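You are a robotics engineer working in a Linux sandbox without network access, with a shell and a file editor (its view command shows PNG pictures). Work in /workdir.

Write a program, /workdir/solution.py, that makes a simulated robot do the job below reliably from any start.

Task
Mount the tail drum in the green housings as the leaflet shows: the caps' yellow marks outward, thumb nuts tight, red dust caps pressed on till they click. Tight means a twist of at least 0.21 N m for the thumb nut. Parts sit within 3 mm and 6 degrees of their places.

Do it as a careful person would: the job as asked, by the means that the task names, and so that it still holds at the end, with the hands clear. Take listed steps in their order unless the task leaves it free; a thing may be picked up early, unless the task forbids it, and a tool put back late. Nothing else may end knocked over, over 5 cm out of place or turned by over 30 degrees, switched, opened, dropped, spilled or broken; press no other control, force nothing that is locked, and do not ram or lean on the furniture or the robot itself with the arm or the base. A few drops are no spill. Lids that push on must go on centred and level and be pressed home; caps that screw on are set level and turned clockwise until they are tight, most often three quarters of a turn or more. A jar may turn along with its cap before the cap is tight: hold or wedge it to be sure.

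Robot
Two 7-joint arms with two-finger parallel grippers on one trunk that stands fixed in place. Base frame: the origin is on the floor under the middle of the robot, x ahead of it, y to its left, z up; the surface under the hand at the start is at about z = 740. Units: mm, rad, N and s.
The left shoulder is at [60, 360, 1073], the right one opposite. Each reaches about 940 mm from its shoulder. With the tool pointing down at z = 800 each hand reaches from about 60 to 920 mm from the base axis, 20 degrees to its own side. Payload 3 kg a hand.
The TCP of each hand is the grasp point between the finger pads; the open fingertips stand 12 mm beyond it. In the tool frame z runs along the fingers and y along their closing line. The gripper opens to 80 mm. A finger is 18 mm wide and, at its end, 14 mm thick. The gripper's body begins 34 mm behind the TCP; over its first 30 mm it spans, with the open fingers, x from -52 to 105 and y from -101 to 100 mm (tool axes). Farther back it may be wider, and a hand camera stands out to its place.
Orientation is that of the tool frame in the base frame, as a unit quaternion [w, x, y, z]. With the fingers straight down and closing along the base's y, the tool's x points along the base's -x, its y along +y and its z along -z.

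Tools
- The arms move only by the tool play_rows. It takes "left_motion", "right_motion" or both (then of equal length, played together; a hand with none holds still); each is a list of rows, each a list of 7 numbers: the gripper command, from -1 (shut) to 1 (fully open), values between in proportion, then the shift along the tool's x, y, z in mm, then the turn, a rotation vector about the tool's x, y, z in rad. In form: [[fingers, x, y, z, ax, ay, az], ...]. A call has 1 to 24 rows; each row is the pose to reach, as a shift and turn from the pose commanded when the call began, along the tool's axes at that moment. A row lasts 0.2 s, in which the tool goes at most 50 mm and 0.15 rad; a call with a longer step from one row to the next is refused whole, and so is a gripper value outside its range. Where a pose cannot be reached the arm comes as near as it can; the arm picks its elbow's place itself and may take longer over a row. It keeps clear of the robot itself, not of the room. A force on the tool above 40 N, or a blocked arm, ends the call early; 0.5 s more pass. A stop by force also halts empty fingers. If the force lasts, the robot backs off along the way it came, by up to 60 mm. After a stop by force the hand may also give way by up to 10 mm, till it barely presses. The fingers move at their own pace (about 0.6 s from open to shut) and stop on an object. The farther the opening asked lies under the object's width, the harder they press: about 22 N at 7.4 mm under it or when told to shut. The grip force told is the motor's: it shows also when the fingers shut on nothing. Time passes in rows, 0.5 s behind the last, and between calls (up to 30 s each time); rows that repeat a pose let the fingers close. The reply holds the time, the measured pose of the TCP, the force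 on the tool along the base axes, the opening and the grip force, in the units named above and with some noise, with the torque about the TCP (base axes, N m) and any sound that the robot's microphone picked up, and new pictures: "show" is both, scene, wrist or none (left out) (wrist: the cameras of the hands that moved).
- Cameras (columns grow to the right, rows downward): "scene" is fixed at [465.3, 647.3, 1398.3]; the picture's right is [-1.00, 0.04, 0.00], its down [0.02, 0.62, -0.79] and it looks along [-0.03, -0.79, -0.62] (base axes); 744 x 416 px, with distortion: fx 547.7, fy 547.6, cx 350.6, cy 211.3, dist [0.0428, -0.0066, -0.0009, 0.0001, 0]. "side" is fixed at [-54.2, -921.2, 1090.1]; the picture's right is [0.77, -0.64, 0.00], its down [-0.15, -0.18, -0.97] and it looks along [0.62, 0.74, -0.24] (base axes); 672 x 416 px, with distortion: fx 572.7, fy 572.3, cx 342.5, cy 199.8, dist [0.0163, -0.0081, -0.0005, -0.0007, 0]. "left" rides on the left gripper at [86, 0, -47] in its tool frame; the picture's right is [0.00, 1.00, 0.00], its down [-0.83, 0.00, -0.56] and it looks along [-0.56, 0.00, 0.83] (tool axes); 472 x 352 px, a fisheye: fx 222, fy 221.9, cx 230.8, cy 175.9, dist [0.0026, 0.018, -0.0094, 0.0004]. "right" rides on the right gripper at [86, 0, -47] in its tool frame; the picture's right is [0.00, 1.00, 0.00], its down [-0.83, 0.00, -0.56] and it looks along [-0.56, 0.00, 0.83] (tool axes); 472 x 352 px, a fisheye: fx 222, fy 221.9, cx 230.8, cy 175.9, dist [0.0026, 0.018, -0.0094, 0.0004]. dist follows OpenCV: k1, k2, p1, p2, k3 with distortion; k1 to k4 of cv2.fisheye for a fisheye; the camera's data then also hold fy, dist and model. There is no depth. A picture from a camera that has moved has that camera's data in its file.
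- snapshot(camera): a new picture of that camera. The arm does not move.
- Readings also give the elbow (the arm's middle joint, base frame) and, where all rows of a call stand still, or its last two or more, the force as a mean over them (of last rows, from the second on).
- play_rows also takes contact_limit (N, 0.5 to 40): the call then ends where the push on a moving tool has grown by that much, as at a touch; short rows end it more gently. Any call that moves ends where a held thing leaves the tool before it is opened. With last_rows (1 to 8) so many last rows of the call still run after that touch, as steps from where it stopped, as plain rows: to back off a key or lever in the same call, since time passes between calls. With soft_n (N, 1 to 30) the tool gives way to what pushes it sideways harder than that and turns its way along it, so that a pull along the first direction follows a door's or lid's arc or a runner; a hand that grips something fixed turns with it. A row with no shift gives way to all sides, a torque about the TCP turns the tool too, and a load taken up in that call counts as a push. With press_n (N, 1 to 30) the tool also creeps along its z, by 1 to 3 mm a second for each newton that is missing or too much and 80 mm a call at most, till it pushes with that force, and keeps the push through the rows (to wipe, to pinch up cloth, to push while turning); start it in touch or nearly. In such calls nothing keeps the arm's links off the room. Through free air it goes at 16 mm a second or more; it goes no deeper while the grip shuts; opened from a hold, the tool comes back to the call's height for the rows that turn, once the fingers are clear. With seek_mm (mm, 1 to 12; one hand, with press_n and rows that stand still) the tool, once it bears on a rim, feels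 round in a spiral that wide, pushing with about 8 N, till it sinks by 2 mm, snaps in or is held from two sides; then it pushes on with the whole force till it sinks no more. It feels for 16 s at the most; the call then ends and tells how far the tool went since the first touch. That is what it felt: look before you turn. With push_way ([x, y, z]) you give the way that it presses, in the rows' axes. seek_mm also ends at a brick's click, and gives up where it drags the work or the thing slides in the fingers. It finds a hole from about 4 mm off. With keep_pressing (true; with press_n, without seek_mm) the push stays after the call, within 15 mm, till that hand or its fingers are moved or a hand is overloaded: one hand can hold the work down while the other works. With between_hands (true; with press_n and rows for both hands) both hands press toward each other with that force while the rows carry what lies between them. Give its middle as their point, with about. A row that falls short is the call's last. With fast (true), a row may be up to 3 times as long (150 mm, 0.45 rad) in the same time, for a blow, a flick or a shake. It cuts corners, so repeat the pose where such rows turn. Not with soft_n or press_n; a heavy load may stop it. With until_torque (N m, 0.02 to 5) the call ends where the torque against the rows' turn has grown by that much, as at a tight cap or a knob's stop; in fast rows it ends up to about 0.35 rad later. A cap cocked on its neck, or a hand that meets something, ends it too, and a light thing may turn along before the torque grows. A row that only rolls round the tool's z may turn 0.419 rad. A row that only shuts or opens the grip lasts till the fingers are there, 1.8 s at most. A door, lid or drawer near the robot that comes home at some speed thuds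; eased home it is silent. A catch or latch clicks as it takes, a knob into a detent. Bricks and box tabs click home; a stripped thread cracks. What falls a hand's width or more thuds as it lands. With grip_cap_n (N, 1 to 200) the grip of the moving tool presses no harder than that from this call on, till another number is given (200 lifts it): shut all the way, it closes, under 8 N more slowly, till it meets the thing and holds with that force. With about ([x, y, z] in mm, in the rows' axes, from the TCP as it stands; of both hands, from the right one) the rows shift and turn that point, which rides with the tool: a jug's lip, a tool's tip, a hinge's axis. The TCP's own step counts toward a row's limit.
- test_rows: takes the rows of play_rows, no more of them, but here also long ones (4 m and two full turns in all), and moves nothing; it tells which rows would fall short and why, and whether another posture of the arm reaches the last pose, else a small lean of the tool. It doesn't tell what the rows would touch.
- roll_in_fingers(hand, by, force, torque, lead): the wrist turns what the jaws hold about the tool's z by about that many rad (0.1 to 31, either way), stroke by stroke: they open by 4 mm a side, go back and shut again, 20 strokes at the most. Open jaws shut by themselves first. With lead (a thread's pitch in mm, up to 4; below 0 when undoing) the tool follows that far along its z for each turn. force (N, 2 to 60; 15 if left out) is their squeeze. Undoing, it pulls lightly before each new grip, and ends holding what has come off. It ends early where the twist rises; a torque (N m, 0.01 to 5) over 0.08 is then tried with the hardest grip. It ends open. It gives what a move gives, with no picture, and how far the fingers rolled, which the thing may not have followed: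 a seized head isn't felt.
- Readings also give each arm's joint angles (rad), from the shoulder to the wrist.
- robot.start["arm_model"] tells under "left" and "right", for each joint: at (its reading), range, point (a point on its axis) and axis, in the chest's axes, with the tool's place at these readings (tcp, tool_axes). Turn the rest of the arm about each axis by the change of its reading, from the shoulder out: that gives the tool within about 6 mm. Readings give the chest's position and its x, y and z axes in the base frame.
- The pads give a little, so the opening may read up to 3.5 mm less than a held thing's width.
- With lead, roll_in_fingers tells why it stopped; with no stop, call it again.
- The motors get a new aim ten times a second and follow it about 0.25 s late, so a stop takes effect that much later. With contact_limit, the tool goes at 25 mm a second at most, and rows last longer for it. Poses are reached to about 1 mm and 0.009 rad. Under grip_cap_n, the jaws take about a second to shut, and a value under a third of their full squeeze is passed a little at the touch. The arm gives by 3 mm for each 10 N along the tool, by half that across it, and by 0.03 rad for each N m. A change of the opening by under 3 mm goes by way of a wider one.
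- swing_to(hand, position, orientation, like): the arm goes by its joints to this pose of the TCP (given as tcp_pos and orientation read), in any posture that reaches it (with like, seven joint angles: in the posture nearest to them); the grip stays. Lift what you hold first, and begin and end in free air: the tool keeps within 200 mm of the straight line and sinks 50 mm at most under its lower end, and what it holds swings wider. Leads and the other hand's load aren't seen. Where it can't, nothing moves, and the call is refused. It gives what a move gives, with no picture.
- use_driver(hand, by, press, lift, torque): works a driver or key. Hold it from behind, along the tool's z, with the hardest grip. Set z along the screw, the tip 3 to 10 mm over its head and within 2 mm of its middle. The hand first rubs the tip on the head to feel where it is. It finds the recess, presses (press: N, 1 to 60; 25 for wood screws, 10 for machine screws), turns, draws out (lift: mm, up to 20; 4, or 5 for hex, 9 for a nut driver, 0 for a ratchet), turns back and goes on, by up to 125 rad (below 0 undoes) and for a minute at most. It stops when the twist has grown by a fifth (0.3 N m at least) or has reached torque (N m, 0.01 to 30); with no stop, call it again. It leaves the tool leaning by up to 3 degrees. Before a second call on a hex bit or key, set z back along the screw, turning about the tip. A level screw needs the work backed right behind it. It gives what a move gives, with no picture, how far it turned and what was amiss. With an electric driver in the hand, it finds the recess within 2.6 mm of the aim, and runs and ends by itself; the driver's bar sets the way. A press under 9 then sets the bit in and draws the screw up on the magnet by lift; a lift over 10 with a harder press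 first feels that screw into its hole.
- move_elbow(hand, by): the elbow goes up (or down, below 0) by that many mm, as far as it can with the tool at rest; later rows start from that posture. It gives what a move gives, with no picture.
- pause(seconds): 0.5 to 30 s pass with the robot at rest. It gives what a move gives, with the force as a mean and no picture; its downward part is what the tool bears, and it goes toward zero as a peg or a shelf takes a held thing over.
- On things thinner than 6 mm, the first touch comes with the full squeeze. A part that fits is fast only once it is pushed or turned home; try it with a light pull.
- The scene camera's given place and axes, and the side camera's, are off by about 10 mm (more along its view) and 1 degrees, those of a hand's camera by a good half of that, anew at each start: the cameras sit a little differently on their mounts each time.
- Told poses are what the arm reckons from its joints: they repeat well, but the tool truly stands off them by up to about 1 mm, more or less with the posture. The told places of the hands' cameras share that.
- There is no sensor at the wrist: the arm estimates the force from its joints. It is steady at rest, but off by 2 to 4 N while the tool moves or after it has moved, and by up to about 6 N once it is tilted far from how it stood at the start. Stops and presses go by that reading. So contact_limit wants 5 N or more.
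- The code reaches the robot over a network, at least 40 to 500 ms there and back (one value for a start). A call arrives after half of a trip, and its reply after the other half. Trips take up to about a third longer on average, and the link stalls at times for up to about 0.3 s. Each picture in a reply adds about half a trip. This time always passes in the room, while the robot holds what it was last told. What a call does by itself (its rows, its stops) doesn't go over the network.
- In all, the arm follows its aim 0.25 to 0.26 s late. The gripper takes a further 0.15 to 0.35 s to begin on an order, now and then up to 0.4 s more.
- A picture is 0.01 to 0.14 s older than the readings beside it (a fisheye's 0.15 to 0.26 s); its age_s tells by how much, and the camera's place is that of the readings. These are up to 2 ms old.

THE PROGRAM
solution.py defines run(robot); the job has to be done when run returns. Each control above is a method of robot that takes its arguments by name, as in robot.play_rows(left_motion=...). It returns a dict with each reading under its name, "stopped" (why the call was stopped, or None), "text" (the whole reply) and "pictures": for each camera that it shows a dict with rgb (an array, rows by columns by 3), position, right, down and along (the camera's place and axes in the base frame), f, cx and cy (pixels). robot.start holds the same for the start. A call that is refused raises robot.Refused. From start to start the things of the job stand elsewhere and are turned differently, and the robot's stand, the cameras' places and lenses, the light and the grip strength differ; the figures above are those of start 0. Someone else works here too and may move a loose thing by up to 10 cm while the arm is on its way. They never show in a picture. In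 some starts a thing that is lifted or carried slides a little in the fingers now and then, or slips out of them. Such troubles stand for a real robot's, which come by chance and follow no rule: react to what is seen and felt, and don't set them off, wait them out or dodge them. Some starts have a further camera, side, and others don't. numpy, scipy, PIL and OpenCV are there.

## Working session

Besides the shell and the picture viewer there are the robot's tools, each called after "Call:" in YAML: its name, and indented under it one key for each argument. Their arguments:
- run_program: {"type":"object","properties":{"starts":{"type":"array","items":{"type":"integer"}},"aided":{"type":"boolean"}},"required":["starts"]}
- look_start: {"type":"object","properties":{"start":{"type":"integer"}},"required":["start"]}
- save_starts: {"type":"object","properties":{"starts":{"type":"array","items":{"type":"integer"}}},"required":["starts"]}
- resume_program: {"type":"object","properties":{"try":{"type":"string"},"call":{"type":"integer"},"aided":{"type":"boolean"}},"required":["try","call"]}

Start 0 reads:
time_s: 0.0
left_tcp_pos: [588.6, -39.0, 1091.6]
left_orientation: [0.0, -0.001, 1.0, 0.0]
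left_ft_force: [0.0, 0.0, 0.0]
left_torque: [0.0, 0.0, 0.0]
left_gripper_width: 79.9
left_grip_force: 0.0
left_joint angles: [0.531, 0.347, 0.138, 1.552, -0.049, 1.246, 0.677]
left_elbow: [212.9, 257.0, 1341.9]
right_tcp_pos: [434.8, -380.4, 1034.6]
right_orientation: [0.001, 0.0, 1.0, -0.001]
right_ft_force: [0.0, 0.0, 0.0]
right_torque: [0.0, 0.0, 0.0]
right_gripper_width: 79.9
right_grip_force: 0.0
right_joint angles: [-0.07, -0.492, 0.014, 2.663, 0.007, 0.969, -0.061]
right_elbow: [-15.9, -354.0, 1391.0]
chest position: [-0.1, -0.0, 1073.0]
chest axes: [[1.0, 0.0004, 0.0], [-0.0004, 1.0, 0.0], [0.0, 0.0, 1.0]]
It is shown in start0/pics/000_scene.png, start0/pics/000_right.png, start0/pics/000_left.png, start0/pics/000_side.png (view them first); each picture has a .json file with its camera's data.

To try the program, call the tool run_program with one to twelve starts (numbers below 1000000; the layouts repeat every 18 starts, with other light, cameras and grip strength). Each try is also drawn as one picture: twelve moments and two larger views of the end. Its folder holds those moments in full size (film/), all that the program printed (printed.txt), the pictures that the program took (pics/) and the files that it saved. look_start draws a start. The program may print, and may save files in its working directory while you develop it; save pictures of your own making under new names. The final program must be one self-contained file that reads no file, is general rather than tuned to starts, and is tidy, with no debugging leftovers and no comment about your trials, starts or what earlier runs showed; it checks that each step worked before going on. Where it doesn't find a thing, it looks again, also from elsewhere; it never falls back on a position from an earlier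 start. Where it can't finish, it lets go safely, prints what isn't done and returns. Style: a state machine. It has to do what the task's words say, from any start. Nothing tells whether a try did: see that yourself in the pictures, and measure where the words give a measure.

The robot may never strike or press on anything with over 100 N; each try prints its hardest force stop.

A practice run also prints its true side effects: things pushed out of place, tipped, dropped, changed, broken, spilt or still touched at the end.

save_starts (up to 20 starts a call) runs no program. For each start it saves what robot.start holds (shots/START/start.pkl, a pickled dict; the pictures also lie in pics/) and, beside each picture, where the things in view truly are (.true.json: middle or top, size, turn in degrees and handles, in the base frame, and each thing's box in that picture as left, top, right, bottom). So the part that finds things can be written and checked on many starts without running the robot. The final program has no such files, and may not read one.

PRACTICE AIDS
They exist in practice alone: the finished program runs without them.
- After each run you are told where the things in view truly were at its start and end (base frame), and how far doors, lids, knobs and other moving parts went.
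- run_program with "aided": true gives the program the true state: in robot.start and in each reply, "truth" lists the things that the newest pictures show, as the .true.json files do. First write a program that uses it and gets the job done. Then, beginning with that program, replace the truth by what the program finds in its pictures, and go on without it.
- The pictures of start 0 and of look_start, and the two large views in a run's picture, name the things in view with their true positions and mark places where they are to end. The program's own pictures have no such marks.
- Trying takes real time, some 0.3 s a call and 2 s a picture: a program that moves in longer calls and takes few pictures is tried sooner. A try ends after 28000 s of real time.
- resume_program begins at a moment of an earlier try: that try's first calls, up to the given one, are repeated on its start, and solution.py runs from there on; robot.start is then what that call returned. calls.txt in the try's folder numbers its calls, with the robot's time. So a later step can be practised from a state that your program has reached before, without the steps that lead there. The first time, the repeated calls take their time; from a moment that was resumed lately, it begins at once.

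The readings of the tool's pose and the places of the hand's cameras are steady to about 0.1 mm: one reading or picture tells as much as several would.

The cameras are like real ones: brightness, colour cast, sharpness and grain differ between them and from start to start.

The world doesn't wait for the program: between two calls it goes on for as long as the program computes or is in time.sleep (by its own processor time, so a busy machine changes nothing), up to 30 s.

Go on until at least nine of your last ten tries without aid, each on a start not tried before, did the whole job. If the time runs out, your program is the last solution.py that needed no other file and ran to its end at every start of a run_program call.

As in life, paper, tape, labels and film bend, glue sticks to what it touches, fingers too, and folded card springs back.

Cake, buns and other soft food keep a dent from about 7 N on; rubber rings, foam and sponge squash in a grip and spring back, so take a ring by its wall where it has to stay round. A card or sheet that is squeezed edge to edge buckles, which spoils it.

```bash
cd /workdir; ls -laR . | head -60; cat start0/pics/*.json; nproc; free -g; python3 -V
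```

```text
.:
total 16
drwxr-xr-x  4 agent agent 4096 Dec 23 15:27 .
drwxr-xr-x 22 root  root  4096 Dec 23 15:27 ..
drwxr-xr-x  2 agent agent 4096 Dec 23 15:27 pics
drwxr-xr-x  3 agent agent 4096 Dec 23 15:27 start0

./pics:
total 8
drwxr-xr-x 2 agent agent 4096 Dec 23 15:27 .
drwxr-xr-x 4 agent agent 4096 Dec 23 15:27 ..

./start0:
total 12
drwxr-xr-x 3 agent agent 4096 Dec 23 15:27 .
drwxr-xr-x 4 agent agent 4096 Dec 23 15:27 ..
drwxr-xr-x 2 agent agent 4096 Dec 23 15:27 pics

./start0/pics:
total 1392
drwxr-xr-x 2 agent agent   4096 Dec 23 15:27 .
drwxr-xr-x 3 agent agent   4096 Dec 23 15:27 ..
-rw-r--r-- 1 agent agent    269 Jan  1  1970 000_left.json
-rw-r--r-- 1 agent agent 254796 Jan  1  1970 000_left.png
-rw-r--r-- 1 agent agent    270 Jan  1  1970 000_right.json
-rw-r--r-- 1 agent agent 258579 Jan  1  1970 000_right.png
-rw-r--r-- 1 agent agent    273 Jan  1  1970 000_scene.json
-rw-r--r-- 1 agent agent 471327 Jan  1  1970 000_scene.png
-rw-r--r-- 1 agent agent    275 Jan  1  1970 000_side.json
-rw-r--r-- 1 agent agent 403573 Jan  1  1970 000_side.png
{"position": [502.6, -38.5, 1139.2], "right": [-0.0016, 1.0, -0.0006], "down": [0.8272, 0.0016, 0.5619], "along": [0.5619, 0.0004, -0.8272], "f": 222.0, "cx": 230.8, "cy": 175.9, "fy": 221.9, "dist": [0.0026, 0.018, -0.0094, 0.0004], "model": "fisheye", "age_s": 0.233}{"position": [349.3, -379.4, 1082.8], "right": [-0.001, 1.0, -0.0024], "down": [0.8268, 0.0022, 0.5625], "along": [0.5625, -0.0015, -0.8268], "f": 222.0, "cx": 230.8, "cy": 175.9, "fy": 221.9, "dist": [0.0026, 0.018, -0.0094, 0.0004], "model": "fisheye", "age_s": 0.166}{"position": [465.3, 647.3, 1398.3], "right": [-0.9994, 0.035, 0.0], "down": [0.0216, 0.6159, -0.7875], "along": [-0.0276, -0.787, -0.6163], "f": 547.7, "cx": 350.6, "cy": 211.3, "fy":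 547.6, "dist": [0.0428, -0.0066, -0.0009, 0.0001, 0], "model": "radial", "age_s": 0.103}{"position": [-54.2, -921.2, 1090.1], "right": [0.7659, -0.643, 0.0], "down": [-0.153, -0.1822, -0.9713], "along": [0.6246, 0.7439, -0.2379], "f": 572.7, "cx": 342.5, "cy": 199.8, "fy": 572.3, "dist": [0.0163, -0.0081, -0.0005, -0.0007, 0], "model": "radial", "age_s": 0.074}2
               total        used        free      shared  buff/cache   available
Mem:               3           0           3           0           0           3
Swap:              0           0           0
Python 3.13.15
```

View /workdir/start0/pics/000_scene.png

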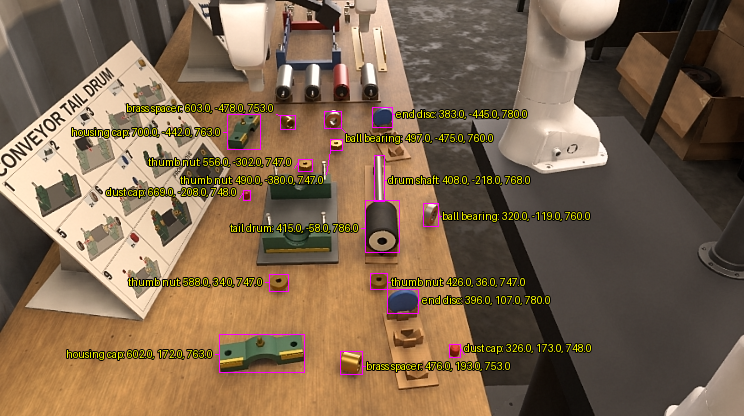

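View /workdir/start0/pics/000_right.png

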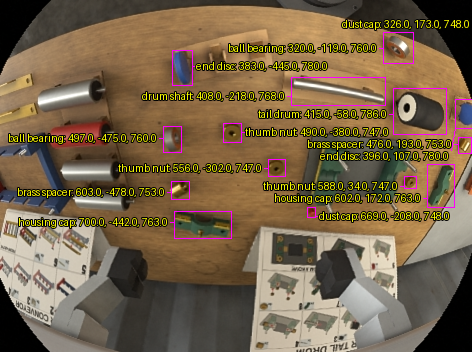

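View /workdir/start0/pics/000_left.png

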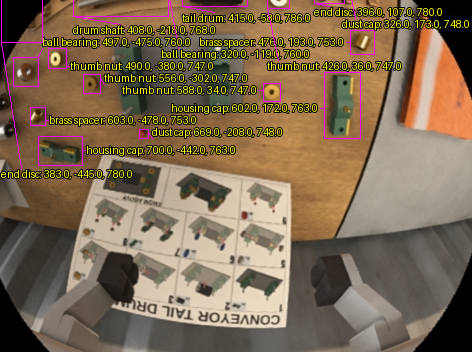

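View /workdir/start0/pics/000_side.png

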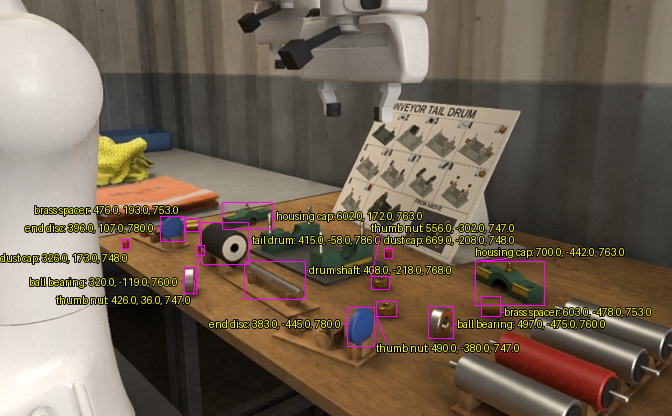

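Call:
save_starts:
  starts: [0,1,2,3,4,5,6,7,8,9,10,11,12,13,14,15,16,17]

```text
shots/0: start.pkl, pics/000_scene.true.json, pics/000_right.true.json, pics/000_left.true.json, pics/000_side.true.json
shots/1: start.pkl, pics/000_scene.true.json, pics/000_right.true.json, pics/000_left.true.json, pics/000_side.true.json
shots/2: start.pkl, pics/000_scene.true.json, pics/000_right.true.json, pics/000_left.true.json, pics/000_side.true.json
shots/3: start.pkl, pics/000_scene.true.json, pics/000_right.true.json, pics/000_left.true.json, pics/000_side.true.json
shots/4: start.pkl, pics/000_scene.true.json, pics/000_right.true.json, pics/000_left.true.json, pics/000_side.true.json
shots/5: start.pkl, pics/000_scene.true.json, pics/000_right.true.json, pics/000_left.true.json, pics/000_side.true.json
shots/6: start.pkl, pics/000_scene.true.json, pics/000_right.true.json, pics/000_left.true.json, pics/000_side.true.json
shots/7: start.pkl, pics/000_scene.true.json, pics/000_right.true.json, pics/000_left.true.json, pics/000_side.true.json
shots/8: start.pkl, pics/000_scene.true.json, pics/000_right.true.json, pics/000_left.true.json, pics/000_side.true.json
shots/9: start.pkl, pics/000_scene.true.json, pics/000_right.true.json, pics/000_left.true.json, pics/000_side.true.json
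shots/10: start.pkl, pics/000_scene.true.json, pics/000_right.true.json, pics/000_left.true.json, pics/000_side.true.json
shots/11: start.pkl, pics/000_scene.true.json, pics/000_right.true.json, pics/000_left.true.json, pics/000_side.true.json
shots/12: start.pkl, pics/000_scene.true.json, pics/000_right.true.json, pics/000_left.true.json, pics/000_side.true.json
shots/13: start.pkl, pics/000_scene.true.json, pics/000_right.true.json, pics/000_left.true.json, pics/000_side.true.json
shots/14: start.pkl, pics/000_scene.true.json, pics/000_right.true.json, pics/000_left.true.json, pics/000_side.true.json
shots/15: start.pkl, pics/000_scene.true.json, pics/000_right.true.json, pics/000_left.true.json, pics/000_side.true.json
shots/16: start.pkl, pics/000_scene.true.json, pics/000_right.true.json, pics/000_left.true.json, pics/000_side.true.json
shots/17: start.pkl, pics/000_scene.true.json, pics/000_right.true.json, pics/000_left.true.json, pics/000_side.true.json
```

```bash
cd /workdir; ls -R shots/0 shots/1; cat shots/0/pics/000_scene.true.json; python3 -c "
import pickle
s=pickle.load(open('shots/0/start.pkl','rb'))
for k,v in s.items():
    if k=='pictures':
        for c,p in v.items(): print(c,{a:(b if a!='rgb' else b.shape) for a,b in p.items()})
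    else: print(k,':',v)
"; pip list 2>/dev/null; which gcc g++ cc clang
```

```text
shots/0:
pics
start.pkl

shots/0/pics:
000_left.json
000_left.png
000_left.true.json
000_right.json
000_right.png
000_right.true.json
000_scene.json
000_scene.png
000_scene.true.json
000_side.json
000_side.png
000_side.true.json

shots/1:
pics
start.pkl

shots/1/pics:
000_left.json
000_left.png
000_left.true.json
000_right.json
000_right.png
000_right.true.json
000_scene.json
000_scene.png
000_scene.true.json
000_side.json
000_side.png
000_side.true.json
{"time_s": 0.0, "things": [{"name": "tail drum", "centre": [415.0, -58.0, 786.0], "size": [76.0, 56.0, 56.0], "yaw": -93.0, "tilt": 0, "foot_top_z": [758.0, 814.0], "box": [365, 200, 399, 252]}, {"name": "drum shaft", "centre": [408.0, -218.0, 768.0], "size": [156.0, 16.0, 16.0], "yaw": -93.0, "tilt": 0, "foot_top_z": [760.0, 776.0], "box": [374, 155, 384, 201]}, {"name": "brass spacer", "centre": [476.0, 193.0, 753.0], "size": [25.0, 26.0, 26.0], "yaw": -19.0, "tilt": 0, "foot_top_z": [740.0, 766.0], "box": [340, 351, 362, 374]}, {"name": "ball bearing", "centre": [320.0, -119.0, 760.0], "size": [14.0, 40.0, 40.0], "yaw": 147.0, "tilt": 0, "foot_top_z": [740.0, 780.0], "box": [423, 203, 438, 226]}, {"name": "end disc", "centre": [396.0, 107.0, 780.0], "size": [8.0, 46.0, 46.0], "yaw": -85.0, "tilt": 0, "foot_top_z": [757.0, 803.0], "box": [387, 289, 418, 313]}, {"name": "housing cap", "centre": [602.0, 172.0, 763.0], "size": [32.0, 116.0, 46.0], "yaw": 97.0, "tilt": 0, "foot_top_z": [740.0, 786.0], "box": [219, 334, 304, 372]}, {"name": "brass spacer", "centre": [603.0, -478.0, 753.0], "size": [25.0, 26.0, 26.0], "yaw": 124.0, "tilt": 0, "foot_top_z": [740.0, 766.0], "box": [280, 115, 295, 129]}, {"name": "ball bearing", "centre": [497.0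, -475.0, 760.0], "size": [14.0, 40.0, 40.0], "yaw": -78.0, "tilt": 0, "foot_top_z": [740.0, 780.0], "box": [324, 111, 341, 128]}, {"name": "end disc", "centre": [383.0, -445.0, 780.0], "size": [8.0, 46.0, 46.0], "yaw": -77.0, "tilt": 0, "foot_top_z": [757.0, 803.0], "box": [372, 107, 392, 127]}, {"name": "housing cap", "centre": [700.0, -442.0, 763.0], "size": [32.0, 116.0, 46.0], "yaw": 166.0, "tilt": 0, "foot_top_z": [740.0, 786.0], "box": [227, 114, 260, 149]}, {"name": "dust cap", "centre": [326.0, 173.0, 748.0], "size": [14.0, 14.0, 16.0], "yaw": 107.0, "tilt": 0, "foot_top_z": [740.0, 756.0], "box": [449, 344, 460, 357]}, {"name": "thumb nut", "centre": [426.0, 36.0, 747.0], "size": [28.0, 28.0, 15.0], "yaw": -176.0, "tilt": 0, "foot_top_z": [740.0, 755.0], "box": [370, 273, 387, 289]}, {"name": "thumb nut", "centre": [588.0, 34.0, 747.0], "size": [28.0, 28.0, 15.0], "yaw": -27.0, "tilt": 0, "foot_top_z": [740.0, 755.0], "box": [269, 274, 288, 291]}, {"name": "dust cap", "centre": [669.0, -208.0, 748.0], "size": [14.0, 14.0, 16.0], "yaw": -77.0, "tilt": 0, "foot_top_z": [740.0, 756.0], "box": [243, 190, 250, 200]}, {"name": "thumb nut", "centre": [556.0, -302.0, 747.0], "size": [28.0, 28.0, 15.0], "yaw": -168.0, "tilt": 0, "foot_top_z": [740.0, 755.0], "box": [298, 159, 312, 171]}, {"name": "thumb nut", "centre": [490.0, -380.0, 747.0], "size": [28.0, 28.0, 15.0], "yaw": 74.0, "tilt": 0, "foot_top_z": [740.0, 755.0], "box": [330, 139, 342, 150]}]}stopped : None
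text : time_s: 0.0
left_tcp_pos: [588.6, -39.0, 1091.6]
left_orientation: [0.0, -0.001, 1.0, 0.0]
left_ft_force: [0.0, 0.0, 0.0]
left_torque: [0.0, 0.0, 0.0]
left_gripper_width: 79.9
left_grip_force: 0.0
left_joint angles: [0.531, 0.347, 0.138, 1.552, -0.049, 1.246, 0.677]
left_elbow: [212.9, 257.0, 1341.9]
right_tcp_pos: [434.8, -380.4, 1034.6]
right_orientation: [0.001, 0.0, 1.0, -0.001]
right_ft_force: [0.0, 0.0, 0.0]
right_torque: [0.0, 0.0, 0.0]
right_gripper_width: 79.9
right_grip_force: 0.0
right_joint angles: [-0.07, -0.492, 0.014, 2.663, 0.007, 0.969, -0.061]
right_elbow: [-15.9, -354.0, 1391.0]
chest position: [-0.1, -0.0, 1073.0]
chest axes: [[1.0, 0.0004, 0.0], [-0.0004, 1.0, 0.0], [0.0, 0.0, 1.0]]
time_s : 0.0
left_tcp_pos : [588.6, -39.0, 1091.6]
left_orientation : [0.0, -0.001, 1.0, 0.0]
left_ft_force : [0.0, 0.0, 0.0]
left_torque : [0.0, 0.0, 0.0]
left_gripper_width : 79.9
left_grip_force : 0.0
left_joint angles : [0.531, 0.347, 0.138, 1.552, -0.049, 1.246, 0.677]
left_elbow : [212.9, 257.0, 1341.9]
right_tcp_pos : [434.8, -380.4, 1034.6]
right_orientation : [0.001, 0.0, 1.0, -0.001]
right_ft_force : [0.0, 0.0, 0.0]
right_torque : [0.0, 0.0, 0.0]
right_gripper_width : 79.9
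right_grip_force : 0.0
right_joint angles : [-0.07, -0.492, 0.014, 2.663, 0.007, 0.969, -0.061]
right_elbow : [-15.9, -354.0, 1391.0]
chest position : [-0.1, -0.0, 1073.0]
chest axes : [[1.0, 0.0004, 0.0], [-0.0004, 1.0, 0.0], [0.0, 0.0, 1.0]]
scene {'position': array([ 465.3,  647.3, 1398.3]), 'right': array([-0.9994,  0.035 ,  0.    ]), 'down': array([ 0.0216,  0.6159, -0.7875]), 'along': array([-0.0276, -0.787 , -0.6163]), 'f': 547.7, 'cx': 350.6, 'cy': 211.3, 'fy': 547.6, 'dist': array([ 0.0428, -0.0066, -0.0009,  0.0001,  0.    ]), 'model': 'radial', 'age_s': 0.103, 'rgb': (416, 744, 3)}
right {'position': array([ 349.3, -379.4, 1082.8]), 'right': array([-0.001 ,  1.    , -0.0024]), 'down': array([0.8268, 0.0022, 0.5625]), 'along': array([ 0.5625, -0.0015, -0.8268]), 'f': 222.0, 'cx': 230.8, 'cy': 175.9, 'fy': 221.9, 'dist': array([ 0.0026,  0.018 , -0.0094,  0.0004]), 'model': 'fisheye', 'age_s': 0.166, 'rgb': (352, 472, 3)}
left {'position': array([ 502.6,  -38.5, 1139.2]), 'right': array([-1.6e-03,  1.0e+00, -6.0e-04]), 'down': array([0.8272, 0.0016, 0.5619]), 'along': array([ 5.619e-01,  4.000e-04, -8.272e-01]), 'f': 222.0, 'cx': 230.8, 'cy': 175.9, 'fy': 221.9, 'dist': array([ 0.0026,  0.018 , -0.0094,  0.0004]), 'model': 'fisheye', 'age_s': 0.233, 'rgb': (352, 472, 3)}
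side {'position': array([ -54.2, -921.2, 1090.1]), 'right': array([ 0.7659, -0.643 ,  0.    ]), 'down': array([-0.153 , -0.1822, -0.9713]), 'along': array([ 0.6246,  0.7439, -0.2379]), 'f': 572.7, 'cx': 342.5, 'cy': 199.8, 'fy': 572.3, 'dist': array([ 0.0163, -0.0081, -0.0005, -0.0007,  0.    ]), 'model': 'radial', 'age_s': 0.074, 'rgb': (416, 672, 3)}
arm_model : {'left': {'at': [0.53058, 0.34662, 0.13823, 1.5516, -0.04957, 1.24686, 0.67701], 'range': [[-2.86234, 2.86234], [-1.72788, 1.72788], [-2.86234, 2.86234], [0.10472, 3.03687], [-2.86234, 2.86234], [-0.57596, 3.12414], [-3.64774, 2.07694]], 'point': [[60.0, 360.0, 0.0], [60.0, 360.0, 0.0], [152.6, 305.7, 297.2], [213.1, 257.0, 269.5], [520.0, 15.9, 225.3], [520.0, 15.9, 225.3], [588.6, -39.2, 118.3]], 'axis': [[0.0, 0.0, -1.0], [0.506, 0.8625, 0.0], [-0.293, 0.1719, -0.9405], [0.613, 0.7887, -0.0468], [-0.7393, 0.5934, 0.3183], [0.626, 0.7798, 0.0002], [-0.0001, -0.0002, 1.0]], 'slides': [False, False, False, False, False, False, False], 'tcp': [588.6, -39.2, 18.3], 'tool_axes': [[-1.0, -0.0006, -0.0001], [-0.0006, 1.0, 0.0002], [0.0001, 0.0002, -1.0]]}, 'right': {'at': [-0.06912, -0.49131, 0.01449, 2.66302, 0.00698, 0.96866, -0.06039], 'range': [[-2.86234, 2.86234], [-1.72788, 1.72788], [-2.86234, 2.86234], [0.10472, 3.03687], [-2.86234, 2.86234], [-0.57596, 3.12414], [-3.64774, 2.07694]], 'point': [[60.0, -360.0, 0.0], [60.0, -360.0, 0.0], [-88.7, -349.7, 278.6], [-16.1, -353.5, 317.5], [346.6, -375.0, 168.5], [346.6, -375.0, 168.5], [434.6, -380.4, 61.6]], 'axis': [[0.0, 0.0, 1.0], [0.069, 0.9976, 0.0], [-0.4707, 0.0326, 0.8817], [0.0563, 0.9984, -0.0068], [0.8233, -0.0503, -0.5654], [0.0602, 0.9982, -0.0011], [0.0011, -0.0012, -1.0]], 'slides': [False, False, False, False, False, False, False], 'tcp': [434.7,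 -380.5, -38.4], 'tool_axes': [[-1.0, -0.0002, -0.0011], [-0.0002, 1.0, -0.0012], [0.0011, -0.0012, -1.0]]}}which: no gcc in (/usr/local/sbin:/usr/local/bin:/usr/sbin:/usr/bin:/sbin:/bin)
which: no g++ in (/usr/local/sbin:/usr/local/bin:/usr/sbin:/usr/bin:/sbin:/bin)
which: no cc in (/usr/local/sbin:/usr/local/bin:/usr/sbin:/usr/bin:/sbin:/bin)
which: no clang in (/usr/local/sbin:/usr/local/bin:/usr/sbin:/usr/bin:/sbin:/bin)
```

```bash
cd /workdir; python3 -c "
import numpy, scipy, cv2, PIL; print(numpy.__version__, scipy.__version__, cv2.__version__, PIL.__version__)
import importlib
for m in ['matplotlib','torch','sklearn','skimage','numba','jax']:
    try: importlib.import_module(m); print(m,'ok')
    except Exception as e: print(m,'no')
"
mkdir -p v; python3 -c "
import cv2,numpy as np
ims=[cv2.imread(f'shots/{i}/pics/000_scene.png') for i in range(18)]
print([i.shape for i in ims])
for k in range(3):
    a=ims[6*k:6*k+6]
    cv2.imwrite(f'v/scenes{k}.png',np.vstack([np.hstack(a[2*j:2*j+2]) for j in range(3)]))
"
```

```text
2.3.5 1.16.1 4.12.0 12.3.0
matplotlib no
torch no
sklearn no
skimage no
numba no
jax no
[(416, 744, 3), (416, 744, 3), (416, 744, 3), (416, 744, 3), (416, 744, 3), (416, 744, 3), (416, 744, 3), (416, 744, 3), (416, 744, 3), (416, 744, 3), (416, 744, 3), (416, 744, 3), (416, 744, 3), (416, 744, 3), (416, 744, 3), (416, 744, 3), (416, 744, 3), (416, 744, 3)]
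```

View /workdir/v/scenes0.png

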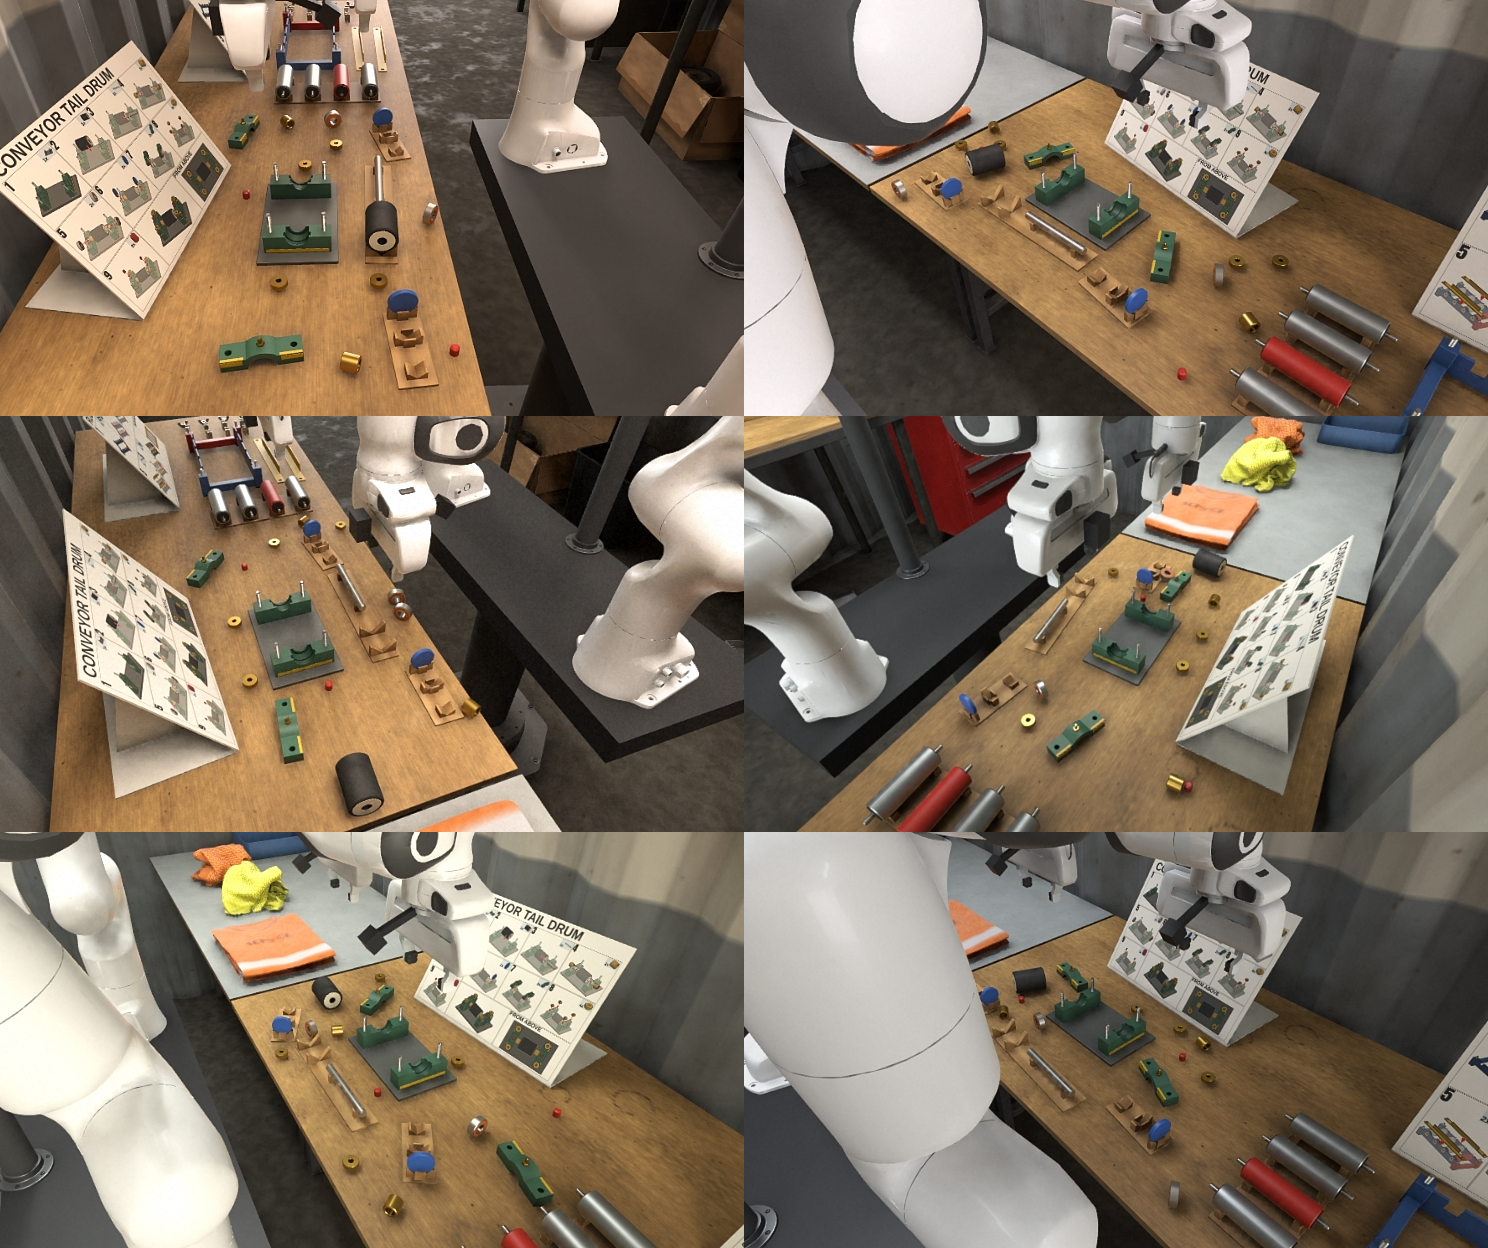

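View /workdir/v/scenes1.png

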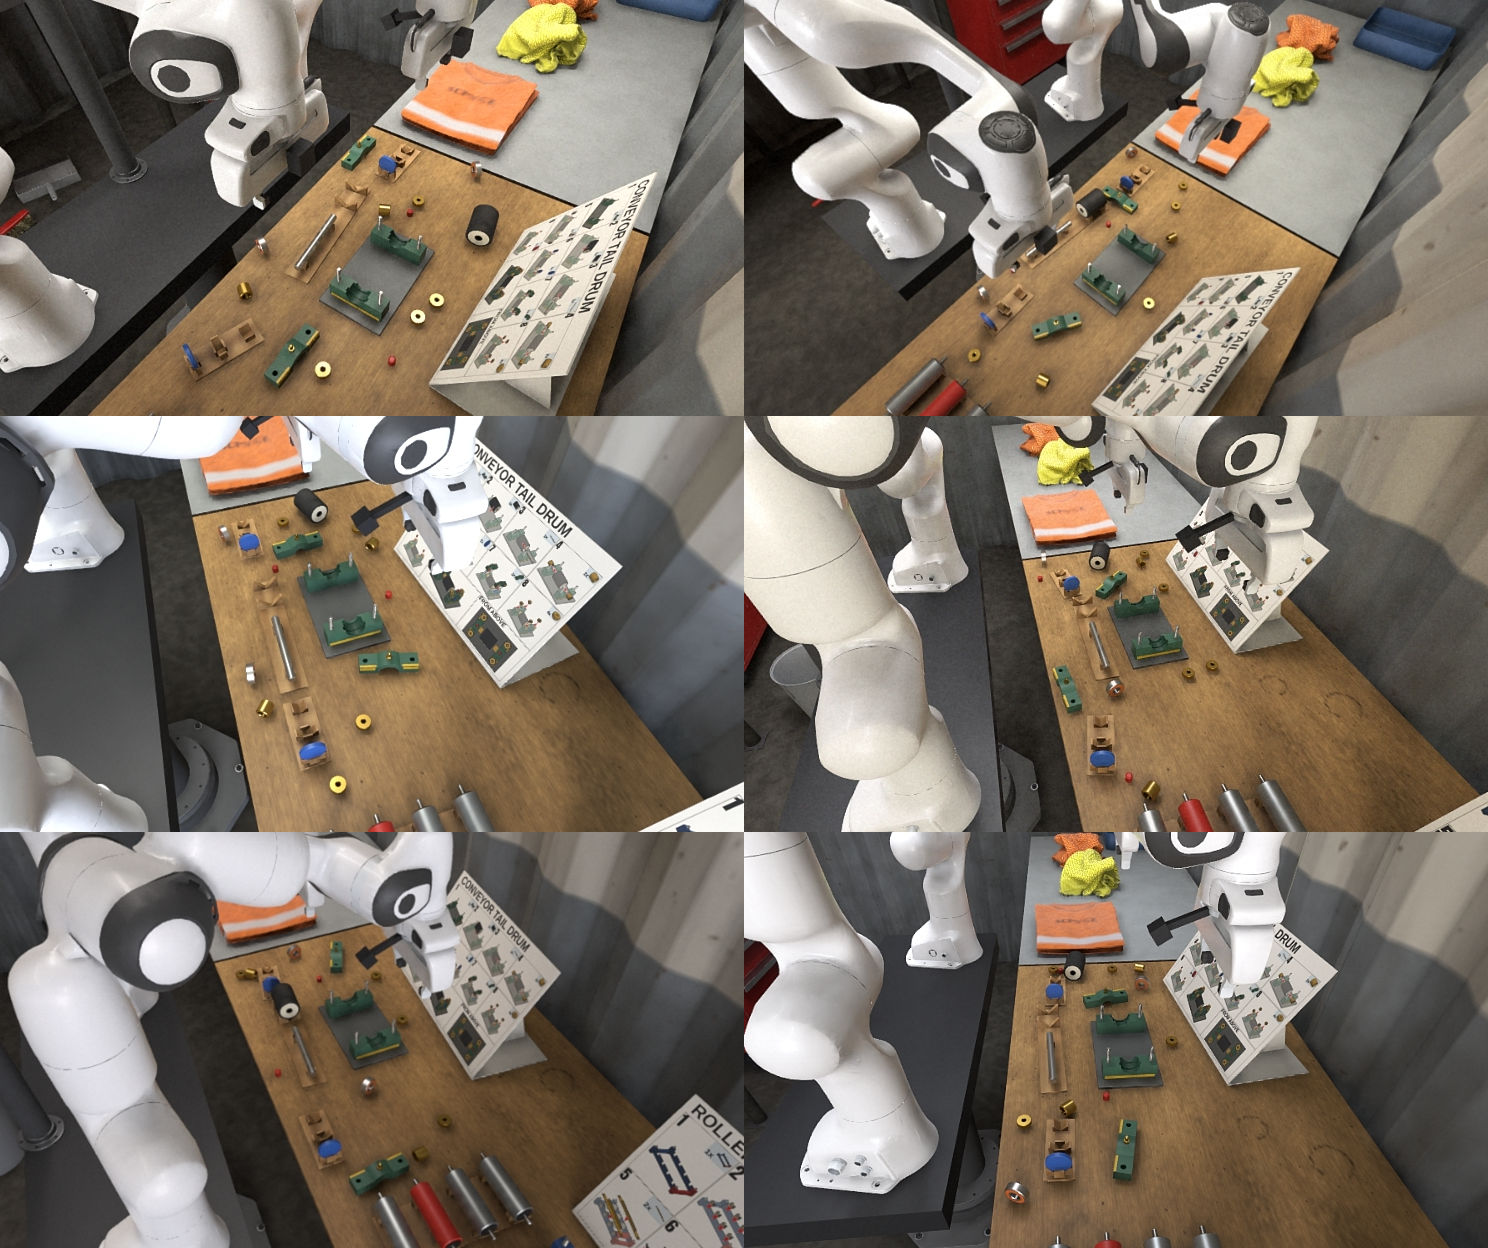

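View /workdir/v/scenes2.png

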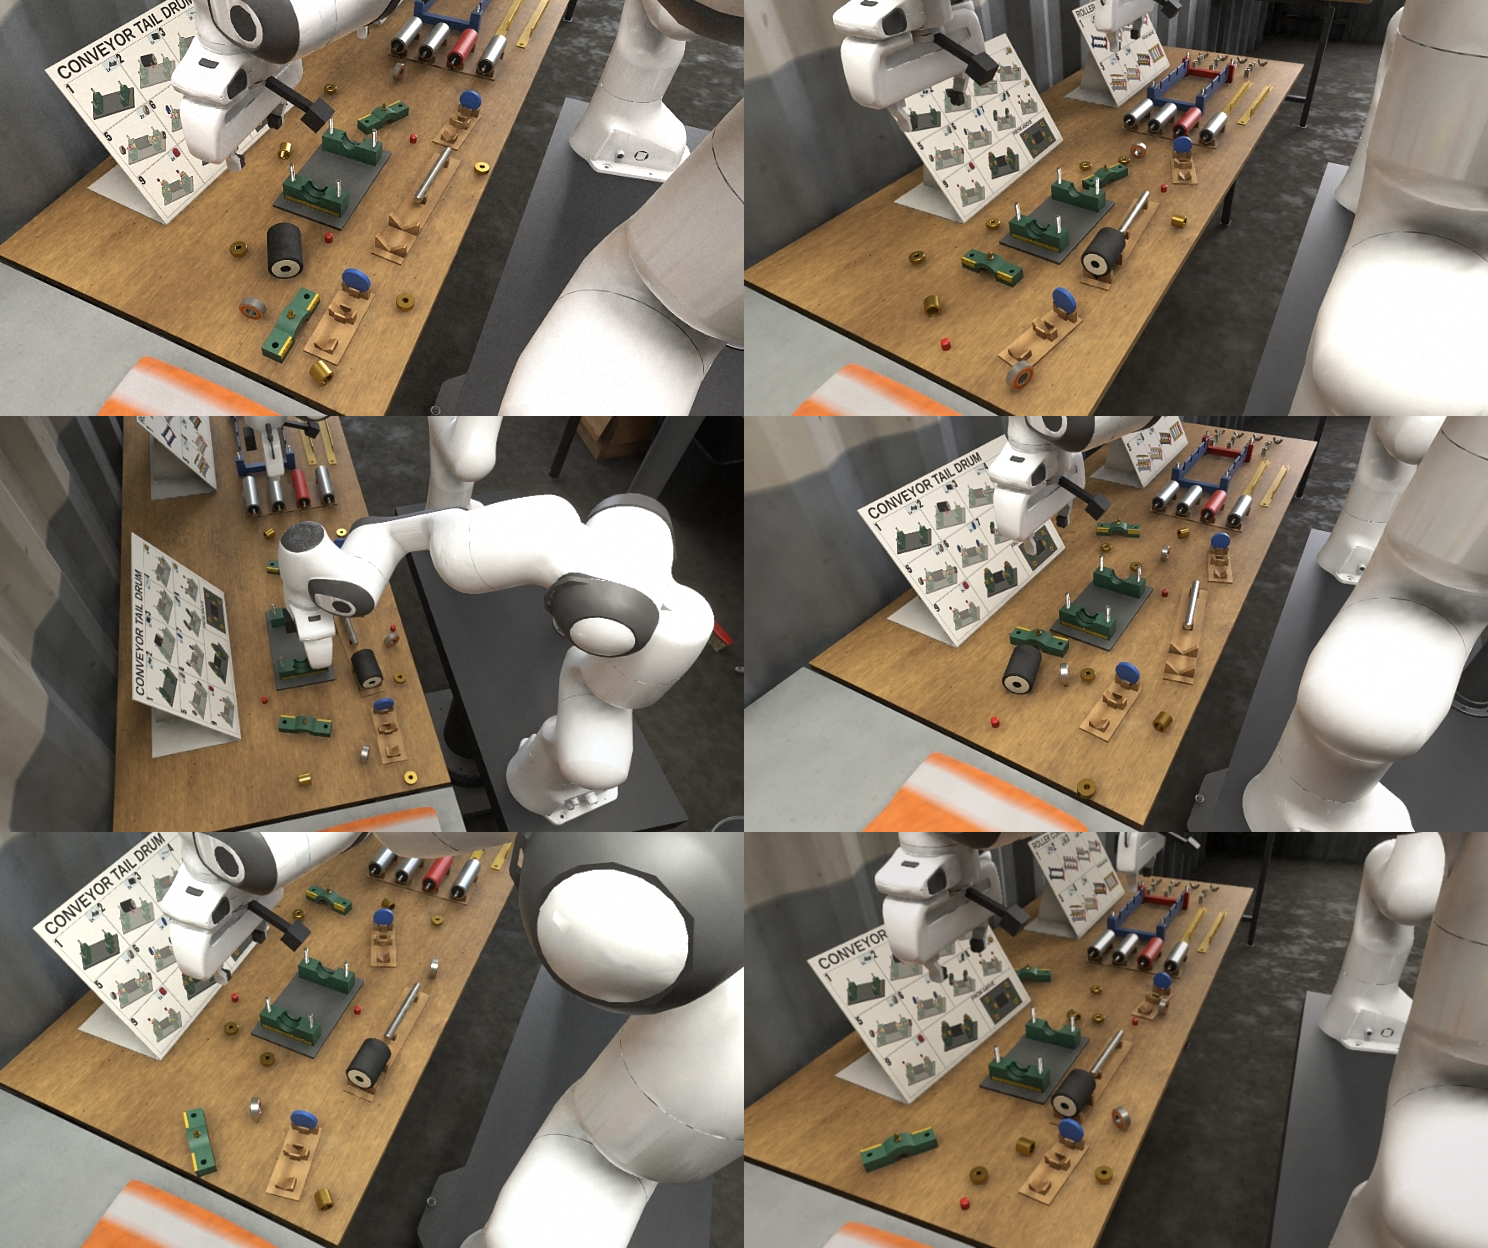

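```bash
cd /workdir; cat > lay.py <<'E'
import json,glob,pickle
for i in range(18):
    th={}
    for f in glob.glob(f'shots/{i}/pics/*.true.json'):
        for t in json.load(open(f))['things']:
            th[(t['name'],tuple(t['centre']))]=t
    s=pickle.load(open(f'shots/{i}/start.pkl','rb'))
    print('start',i,len(th),s['left_tcp_pos'],s['right_tcp_pos'],s['chest position'],s['chest axes'][0],list(s['pictures']))
    d={}
    for k in sorted(th):
        t=th[k]; d.setdefault(k[0],[]).append('(%d,%d,%d y%d%s)'%(*t['centre'],t['yaw'],' t%d'%t['tilt'] if t['tilt'] else ''))
    print('   ','; '.join(n.split()[-1]+''.join(v) if 'cap' not in n else n+''.join(v) for n,v in d.items()))
E
python3 lay.py
```

```text
start 0 16 [588.6, -39.0, 1091.6] [434.8, -380.4, 1034.6] [-0.1, -0.0, 1073.0] [1.0, 0.0004, 0.0] ['scene', 'right', 'left', 'side']
    bearing(320,-119,760 y147)(497,-475,760 y-78); spacer(476,193,753 y-19)(603,-478,753 y124); shaft(408,-218,768 y-93); dust cap(326,173,748 y107)(669,-208,748 y-77); disc(383,-445,780 y-77)(396,107,780 y-85); housing cap(602,172,763 y97)(700,-442,763 y166); drum(415,-58,786 y-93); nut(426,36,747 y-176)(490,-380,747 y74)(556,-302,747 y-168)(588,34,747 y-27)
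start 1 16 [616.3, 257.3, 1070.9] [641.5, -257.9, 1092.5] [0.2, 0.0, 1073.0] [1.0, 0.0004, 0.0] ['scene', 'right', 'left', 'side']
    bearing(473,292,760 y-3)(715,-344,760 y125); spacer(665,-437,753 y65)(773,347,753 y60); shaft(594,-57,768 y-90); dust cap(516,-410,748 y-166)(695,297,748 y168); disc(535,189,780 y-95)(559,-285,780 y-98); housing cap(695,-239,763 y120)(782,156,763 y-109); drum(658,234,768 y162); nut(674,349,747 y-84)(735,279,747 y10)(774,-347,747 y-57)(828,-405,747 y-97)
start 2 16 [475.0, 195.2, 1004.3] [548.7, -210.3, 1024.3] [0.1, 0.1, 1072.9] [1.0, 0.0004, 0.0] ['scene', 'right', 'left', 'side']
    bearing(367,42,760 y73)(375,90,760 y-135); spacer(362,353,753 y110 t9)(469,-327,753 y-144); shaft(452,-20,768 y-90); dust cap(581,214,748 y-158)(655,-197,748 y109); disc(404,238,780 y-91)(470,-250,780 y-83); housing cap(675,283,763 y173)(741,-217,763 y-38); drum(602,426,768 y-94); nut(383,-283,747 y-109)(566,-263,747 y-34)(713,-12,747 y-70)(716,156,747 y6)
start 3 16 [485.7, 243.4, 1018.2] [499.0, -134.4, 1085.0] [0.0, 0.1, 1073.2] [1.0, 0.0, 0.0] ['scene', 'right', 'left', 'side']
    bearing(419,-167,760 y65)(471,337,751 y1 t101); spacer(622,292,753 y-84)(733,-204,753 y4); shaft(319,9,768 y-82); dust cap(460,215,748 y176)(754,-196,748 y-139); disc(330,-279,780 y-100)(439,262,780 y-89 t1); housing cap(514,299,763 y176)(538,-214,763 y-17); drum(558,420,768 y172); nut(337,273,747 y2)(440,-236,747 y-2)(640,49,747 y-61)(641,162,747 y24)
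start 4 16 [547.4, 213.1, 1043.4] [481.2, -213.3, 1075.6] [0.0, -0.1, 1073.1] [1.0, 0.0004, 0.0] ['scene', 'right', 'left', 'side']
    bearing(423,139,760 y6 t111)(574,-281,760 y101); spacer(357,-353,753 y36)(477,114,753 y161); shaft(400,-90,768 y-90); dust cap(463,-107,748 y86)(738,-310,748 y83); disc(360,156,779 y-118 t1)(429,-318,780 y-119); housing cap(585,-391,763 y-9)(625,191,763 y121); drum(514,255,768 y-93); nut(334,97,747 y95)(336,-245,747 y12)(662,-101,747 y-95)(686,289,747 y75)
start 5 16 [519.3, 160.8, 1041.1] [551.7, -236.7, 1052.7] [-0.1, -0.0, 1072.9] [1.0, 0.0004, 0.0] ['scene', 'right', 'left', 'side']
    bearing(354,-386,760 y-54)(456,111,760 y-12); spacer(416,201,753 y-119)(687,-182,753 y75); shaft(369,-44,768 y-94); dust cap(483,222,748 y-114)(623,-177,748 y131); disc(410,245,780 y-90)(419,-295,780 y-96); housing cap(526,-195,763 y159)(640,218,763 y170); drum(531,256,768 y-23); nut(347,377,747 y-33)(612,-254,747 y-85)(672,7,747 y-60)(690,-112,747 y178)
start 6 16 [473.2, 296.3, 1086.4] [405.7, -57.4, 1070.9] [-0.0, -0.0, 1073.1] [1.0, 0.0, 0.0] ['scene', 'right', 'left', 'side']
    bearing(270,-9,760 y65)(556,449,760 y40); spacer(310,-111,753 y147)(433,223,753 y-154); shaft(363,57,768 y-84); dust cap(484,250,748 y7)(623,-75,748 y-4); disc(334,-269,780 y-112)(376,331,780 y-91); housing cap(279,357,763 y-180)(469,-163,763 y-1); drum(638,287,768 y-80 t7); nut(484,290,747 y-169)(531,-157,747 y-7)(622,24,747 y99)(636,76,747 y29)
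start 7 16 [603.3, 130.9, 1071.7] [491.0, -294.3, 1061.1] [0.2, 0.1, 1073.0] [1.0, 0.0004, 0.0] ['scene', 'right', 'left', 'side']
    bearing(336,273,760 y154 t30)(340,-362,760 y81); spacer(597,-415,753 y15)(615,83,753 y-111); shaft(362,-145,768 y-97); dust cap(345,-267,748 y-171)(449,9,748 y111); disc(410,-405,780 y-90)(410,145,780 y-90); housing cap(420,97,763 y-89)(537,-305,763 y-32); drum(381,14,786 y-97); nut(438,-475,747 y65)(538,269,747 y155)(562,188,747 y116)(675,-117,747 y-10)
start 8 16 [547.9, 192.2, 987.0] [637.2, -197.2, 1056.6] [0.3, -0.1, 1072.8] [1.0, 0.0004, 0.0] ['scene', 'right', 'left', 'side']
    bearing(342,-143,760 y172)(360,265,760 y16); spacer(351,-221,753 y51)(687,126,753 y37); shaft(414,-109,768 y-91); dust cap(450,125,748 y107)(668,-30,748 y56); disc(410,-339,780 y-90)(410,195,780 y-90); housing cap(519,181,763 y96)(602,-198,763 y-106); drum(583,290,768 y-73); nut(436,-397,747 y150)(505,274,747 y-14)(513,-303,747 y144)(673,194,747 y20)
start 9 16 [546.1, 167.1, 1007.4] [597.2, -271.3, 1092.8] [-0.1, -0.1, 1072.9] [1.0, 0.0004, 0.0] ['scene', 'right', 'left', 'side']
    bearing(359,343,760 y174)(428,-203,760 y-78); spacer(426,-438,753 y-142 t36)(645,259,753 y-90); shaft(426,-72,768 y-91); dust cap(333,256,748 y103)(397,-401,748 y88); disc(354,-371,780 y-103)(410,167,780 y-82); housing cap(327,-170,763 y-174)(528,173,763 y130); drum(525,301,768 y67); nut(606,-193,747 y121)(669,-184,747 y-83)(669,126,747 y61)(674,307,747 y-29)
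start 10 16 [482.8, 176.3, 1031.9] [567.1, -184.2, 1057.4] [0.1, -0.1, 1072.9] [1.0, 0.0004, 0.0] ['scene', 'right', 'left', 'side']
    bearing(494,-164,760 y-59)(506,360,760 y104); spacer(372,322,753 y134 t19)(519,-358,753 y7); shaft(400,-15,768 y-94); dust cap(328,-39,748 y122)(532,236,748 y140); disc(354,-294,780 y-92)(400,226,780 y-99); housing cap(427,-366,763 y95)(608,303,763 y157); drum(411,145,786 y-94); nut(347,335,747 y-154)(604,-305,747 y158)(662,5,747 y102)(675,186,747 y138)
start 11 16 [520.6, 123.9, 1099.8] [605.0, -325.4, 1074.2] [-0.1, -0.0, 1072.9] [1.0, 0.0004, 0.0] ['scene', 'right', 'left', 'side']
    bearing(285,-482,760 y66)(593,129,760 y-105); spacer(375,-301,753 y37)(602,221,753 y-24); shaft(343,-162,768 y-87); dust cap(371,228,748 y84)(454,-271,748 y44); disc(353,74,780 y-91)(355,-442,780 y-92); housing cap(477,-403,763 y166)(487,75,763 y102); drum(411,219,768 y-100 t162); nut(289,-327,747 y-131)(350,232,747 y-30)(522,225,747 y-144)(627,-110,747 y-108)
start 12 16 [499.3, 204.0, 1012.0] [511.4, -197.5, 989.8] [0.0, -0.1, 1073.1] [1.0, 0.0004, 0.0] ['scene', 'right', 'left', 'side']
    bearing(484,296,760 y-80)(531,-403,760 y-4 t13); spacer(344,341,753 y-25)(631,-50,753 y-68); shaft(338,-97,768 y-92); dust cap(416,-202,748 y159)(450,112,748 y75); disc(341,-335,780 y-95)(360,195,780 y-90); housing cap(421,289,763 y180)(498,-238,763 y-27); drum(494,183,768 y123); nut(264,-171,747 y179)(283,180,747 y-19)(573,202,747 y-38)(650,-285,747 y-134)
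start 13 16 [624.4, 277.5, 1089.1] [577.4, -209.7, 1060.3] [0.1, 0.1, 1073.1] [1.0, 0.0004, 0.0] ['scene', 'right', 'left', 'side']
    bearing(452,381,760 y-17)(585,-313,760 y102); spacer(390,-82,753 y1)(665,331,753 y-43); shaft(474,-48,768 y-85); dust cap(468,-194,748 y-54)(593,379,748 y-32); disc(463,243,780 y-101)(485,-352,780 y-66); housing cap(604,-171,763 y-20)(640,207,763 y89); drum(461,111,786 y-85); nut(602,-266,747 y1)(674,-200,747 y176)(724,96,747 y142)(782,247,747 y48)
start 14 16 [480.5, 67.3, 996.6] [497.5, -350.7, 1087.3] [-0.0, 0.0, 1073.0] [1.0, 0.0004, 0.0] ['scene', 'right', 'left', 'side']
    bearing(287,-36,760 y111)(413,237,760 y-28); spacer(536,-454,753 y-149)(548,262,753 y-178); shaft(383,-114,768 y-84); dust cap(272,-78,748 y-107)(611,56,748 y16); disc(348,139,780 y-91)(350,-349,780 y-100); housing cap(500,-318,763 y68)(528,141,763 y-109); drum(367,45,786 y-84); nut(281,-254,747 y-18)(291,65,747 y154)(329,303,747 y-129)(337,-418,747 y-61)
start 15 16 [538.8, 219.7, 1002.8] [559.9, -175.5, 1071.5] [0.3, -0.0, 1072.8] [1.0, 0.0004, 0.0] ['scene', 'right', 'left', 'side']
    bearing(462,-173,760 y-174)(481,291,760 y-146); spacer(283,304,753 y82)(459,-297,753 y52); shaft(337,-3,768 y-78); dust cap(410,-38,748 y-43)(535,430,748 y-71); disc(351,-256,780 y-71)(372,253,780 y-93); housing cap(574,232,763 y-83)(622,-238,763 y111); drum(551,322,768 y-71); nut(339,467,747 y-176)(445,265,747 y-63)(510,-102,747 y137)(614,-146,747 y95)
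start 16 16 [548.2, 210.4, 1045.2] [573.2, -319.3, 1070.6] [-0.0, 0.1, 1073.1] [1.0, 0.0004, 0.0] ['scene', 'right', 'left', 'side']
    bearing(366,-181,760 y12)(522,284,760 y-151); spacer(343,376,753 y-45)(542,-345,753 y-28); shaft(377,-31,768 y-91); dust cap(467,-10,748 y-7)(708,70,748 y132); disc(430,277,780 y-79)(521,-265,780 y-66); housing cap(577,374,763 y46)(680,-302,763 y81); drum(380,129,786 y-91); nut(417,-344,747 y91)(565,178,747 y-21)(667,144,747 y-64)(721,-223,747 y-65)
start 17 16 [642.5, 244.2, 1088.0] [532.8, -229.8, 1064.4] [-0.1, -0.1, 1072.9] [1.0, 0.0, 0.0] ['scene', 'right', 'left', 'side']
    bearing(438,133,760 y55)(469,-258,760 y175); spacer(567,249,753 y178)(654,-154,753 y-35); shaft(525,-31,768 y-92); dust cap(517,-192,748 y-31)(600,382,748 y-75); disc(498,-343,780 y-96)(499,212,780 y-95); housing cap(760,329,763 y-40)(843,-293,763 y-69); drum(530,129,786 y-92); nut(424,254,747 y-149)(600,-171,747 y14)(609,328,747 y98)(653,-292,747 y132)
```

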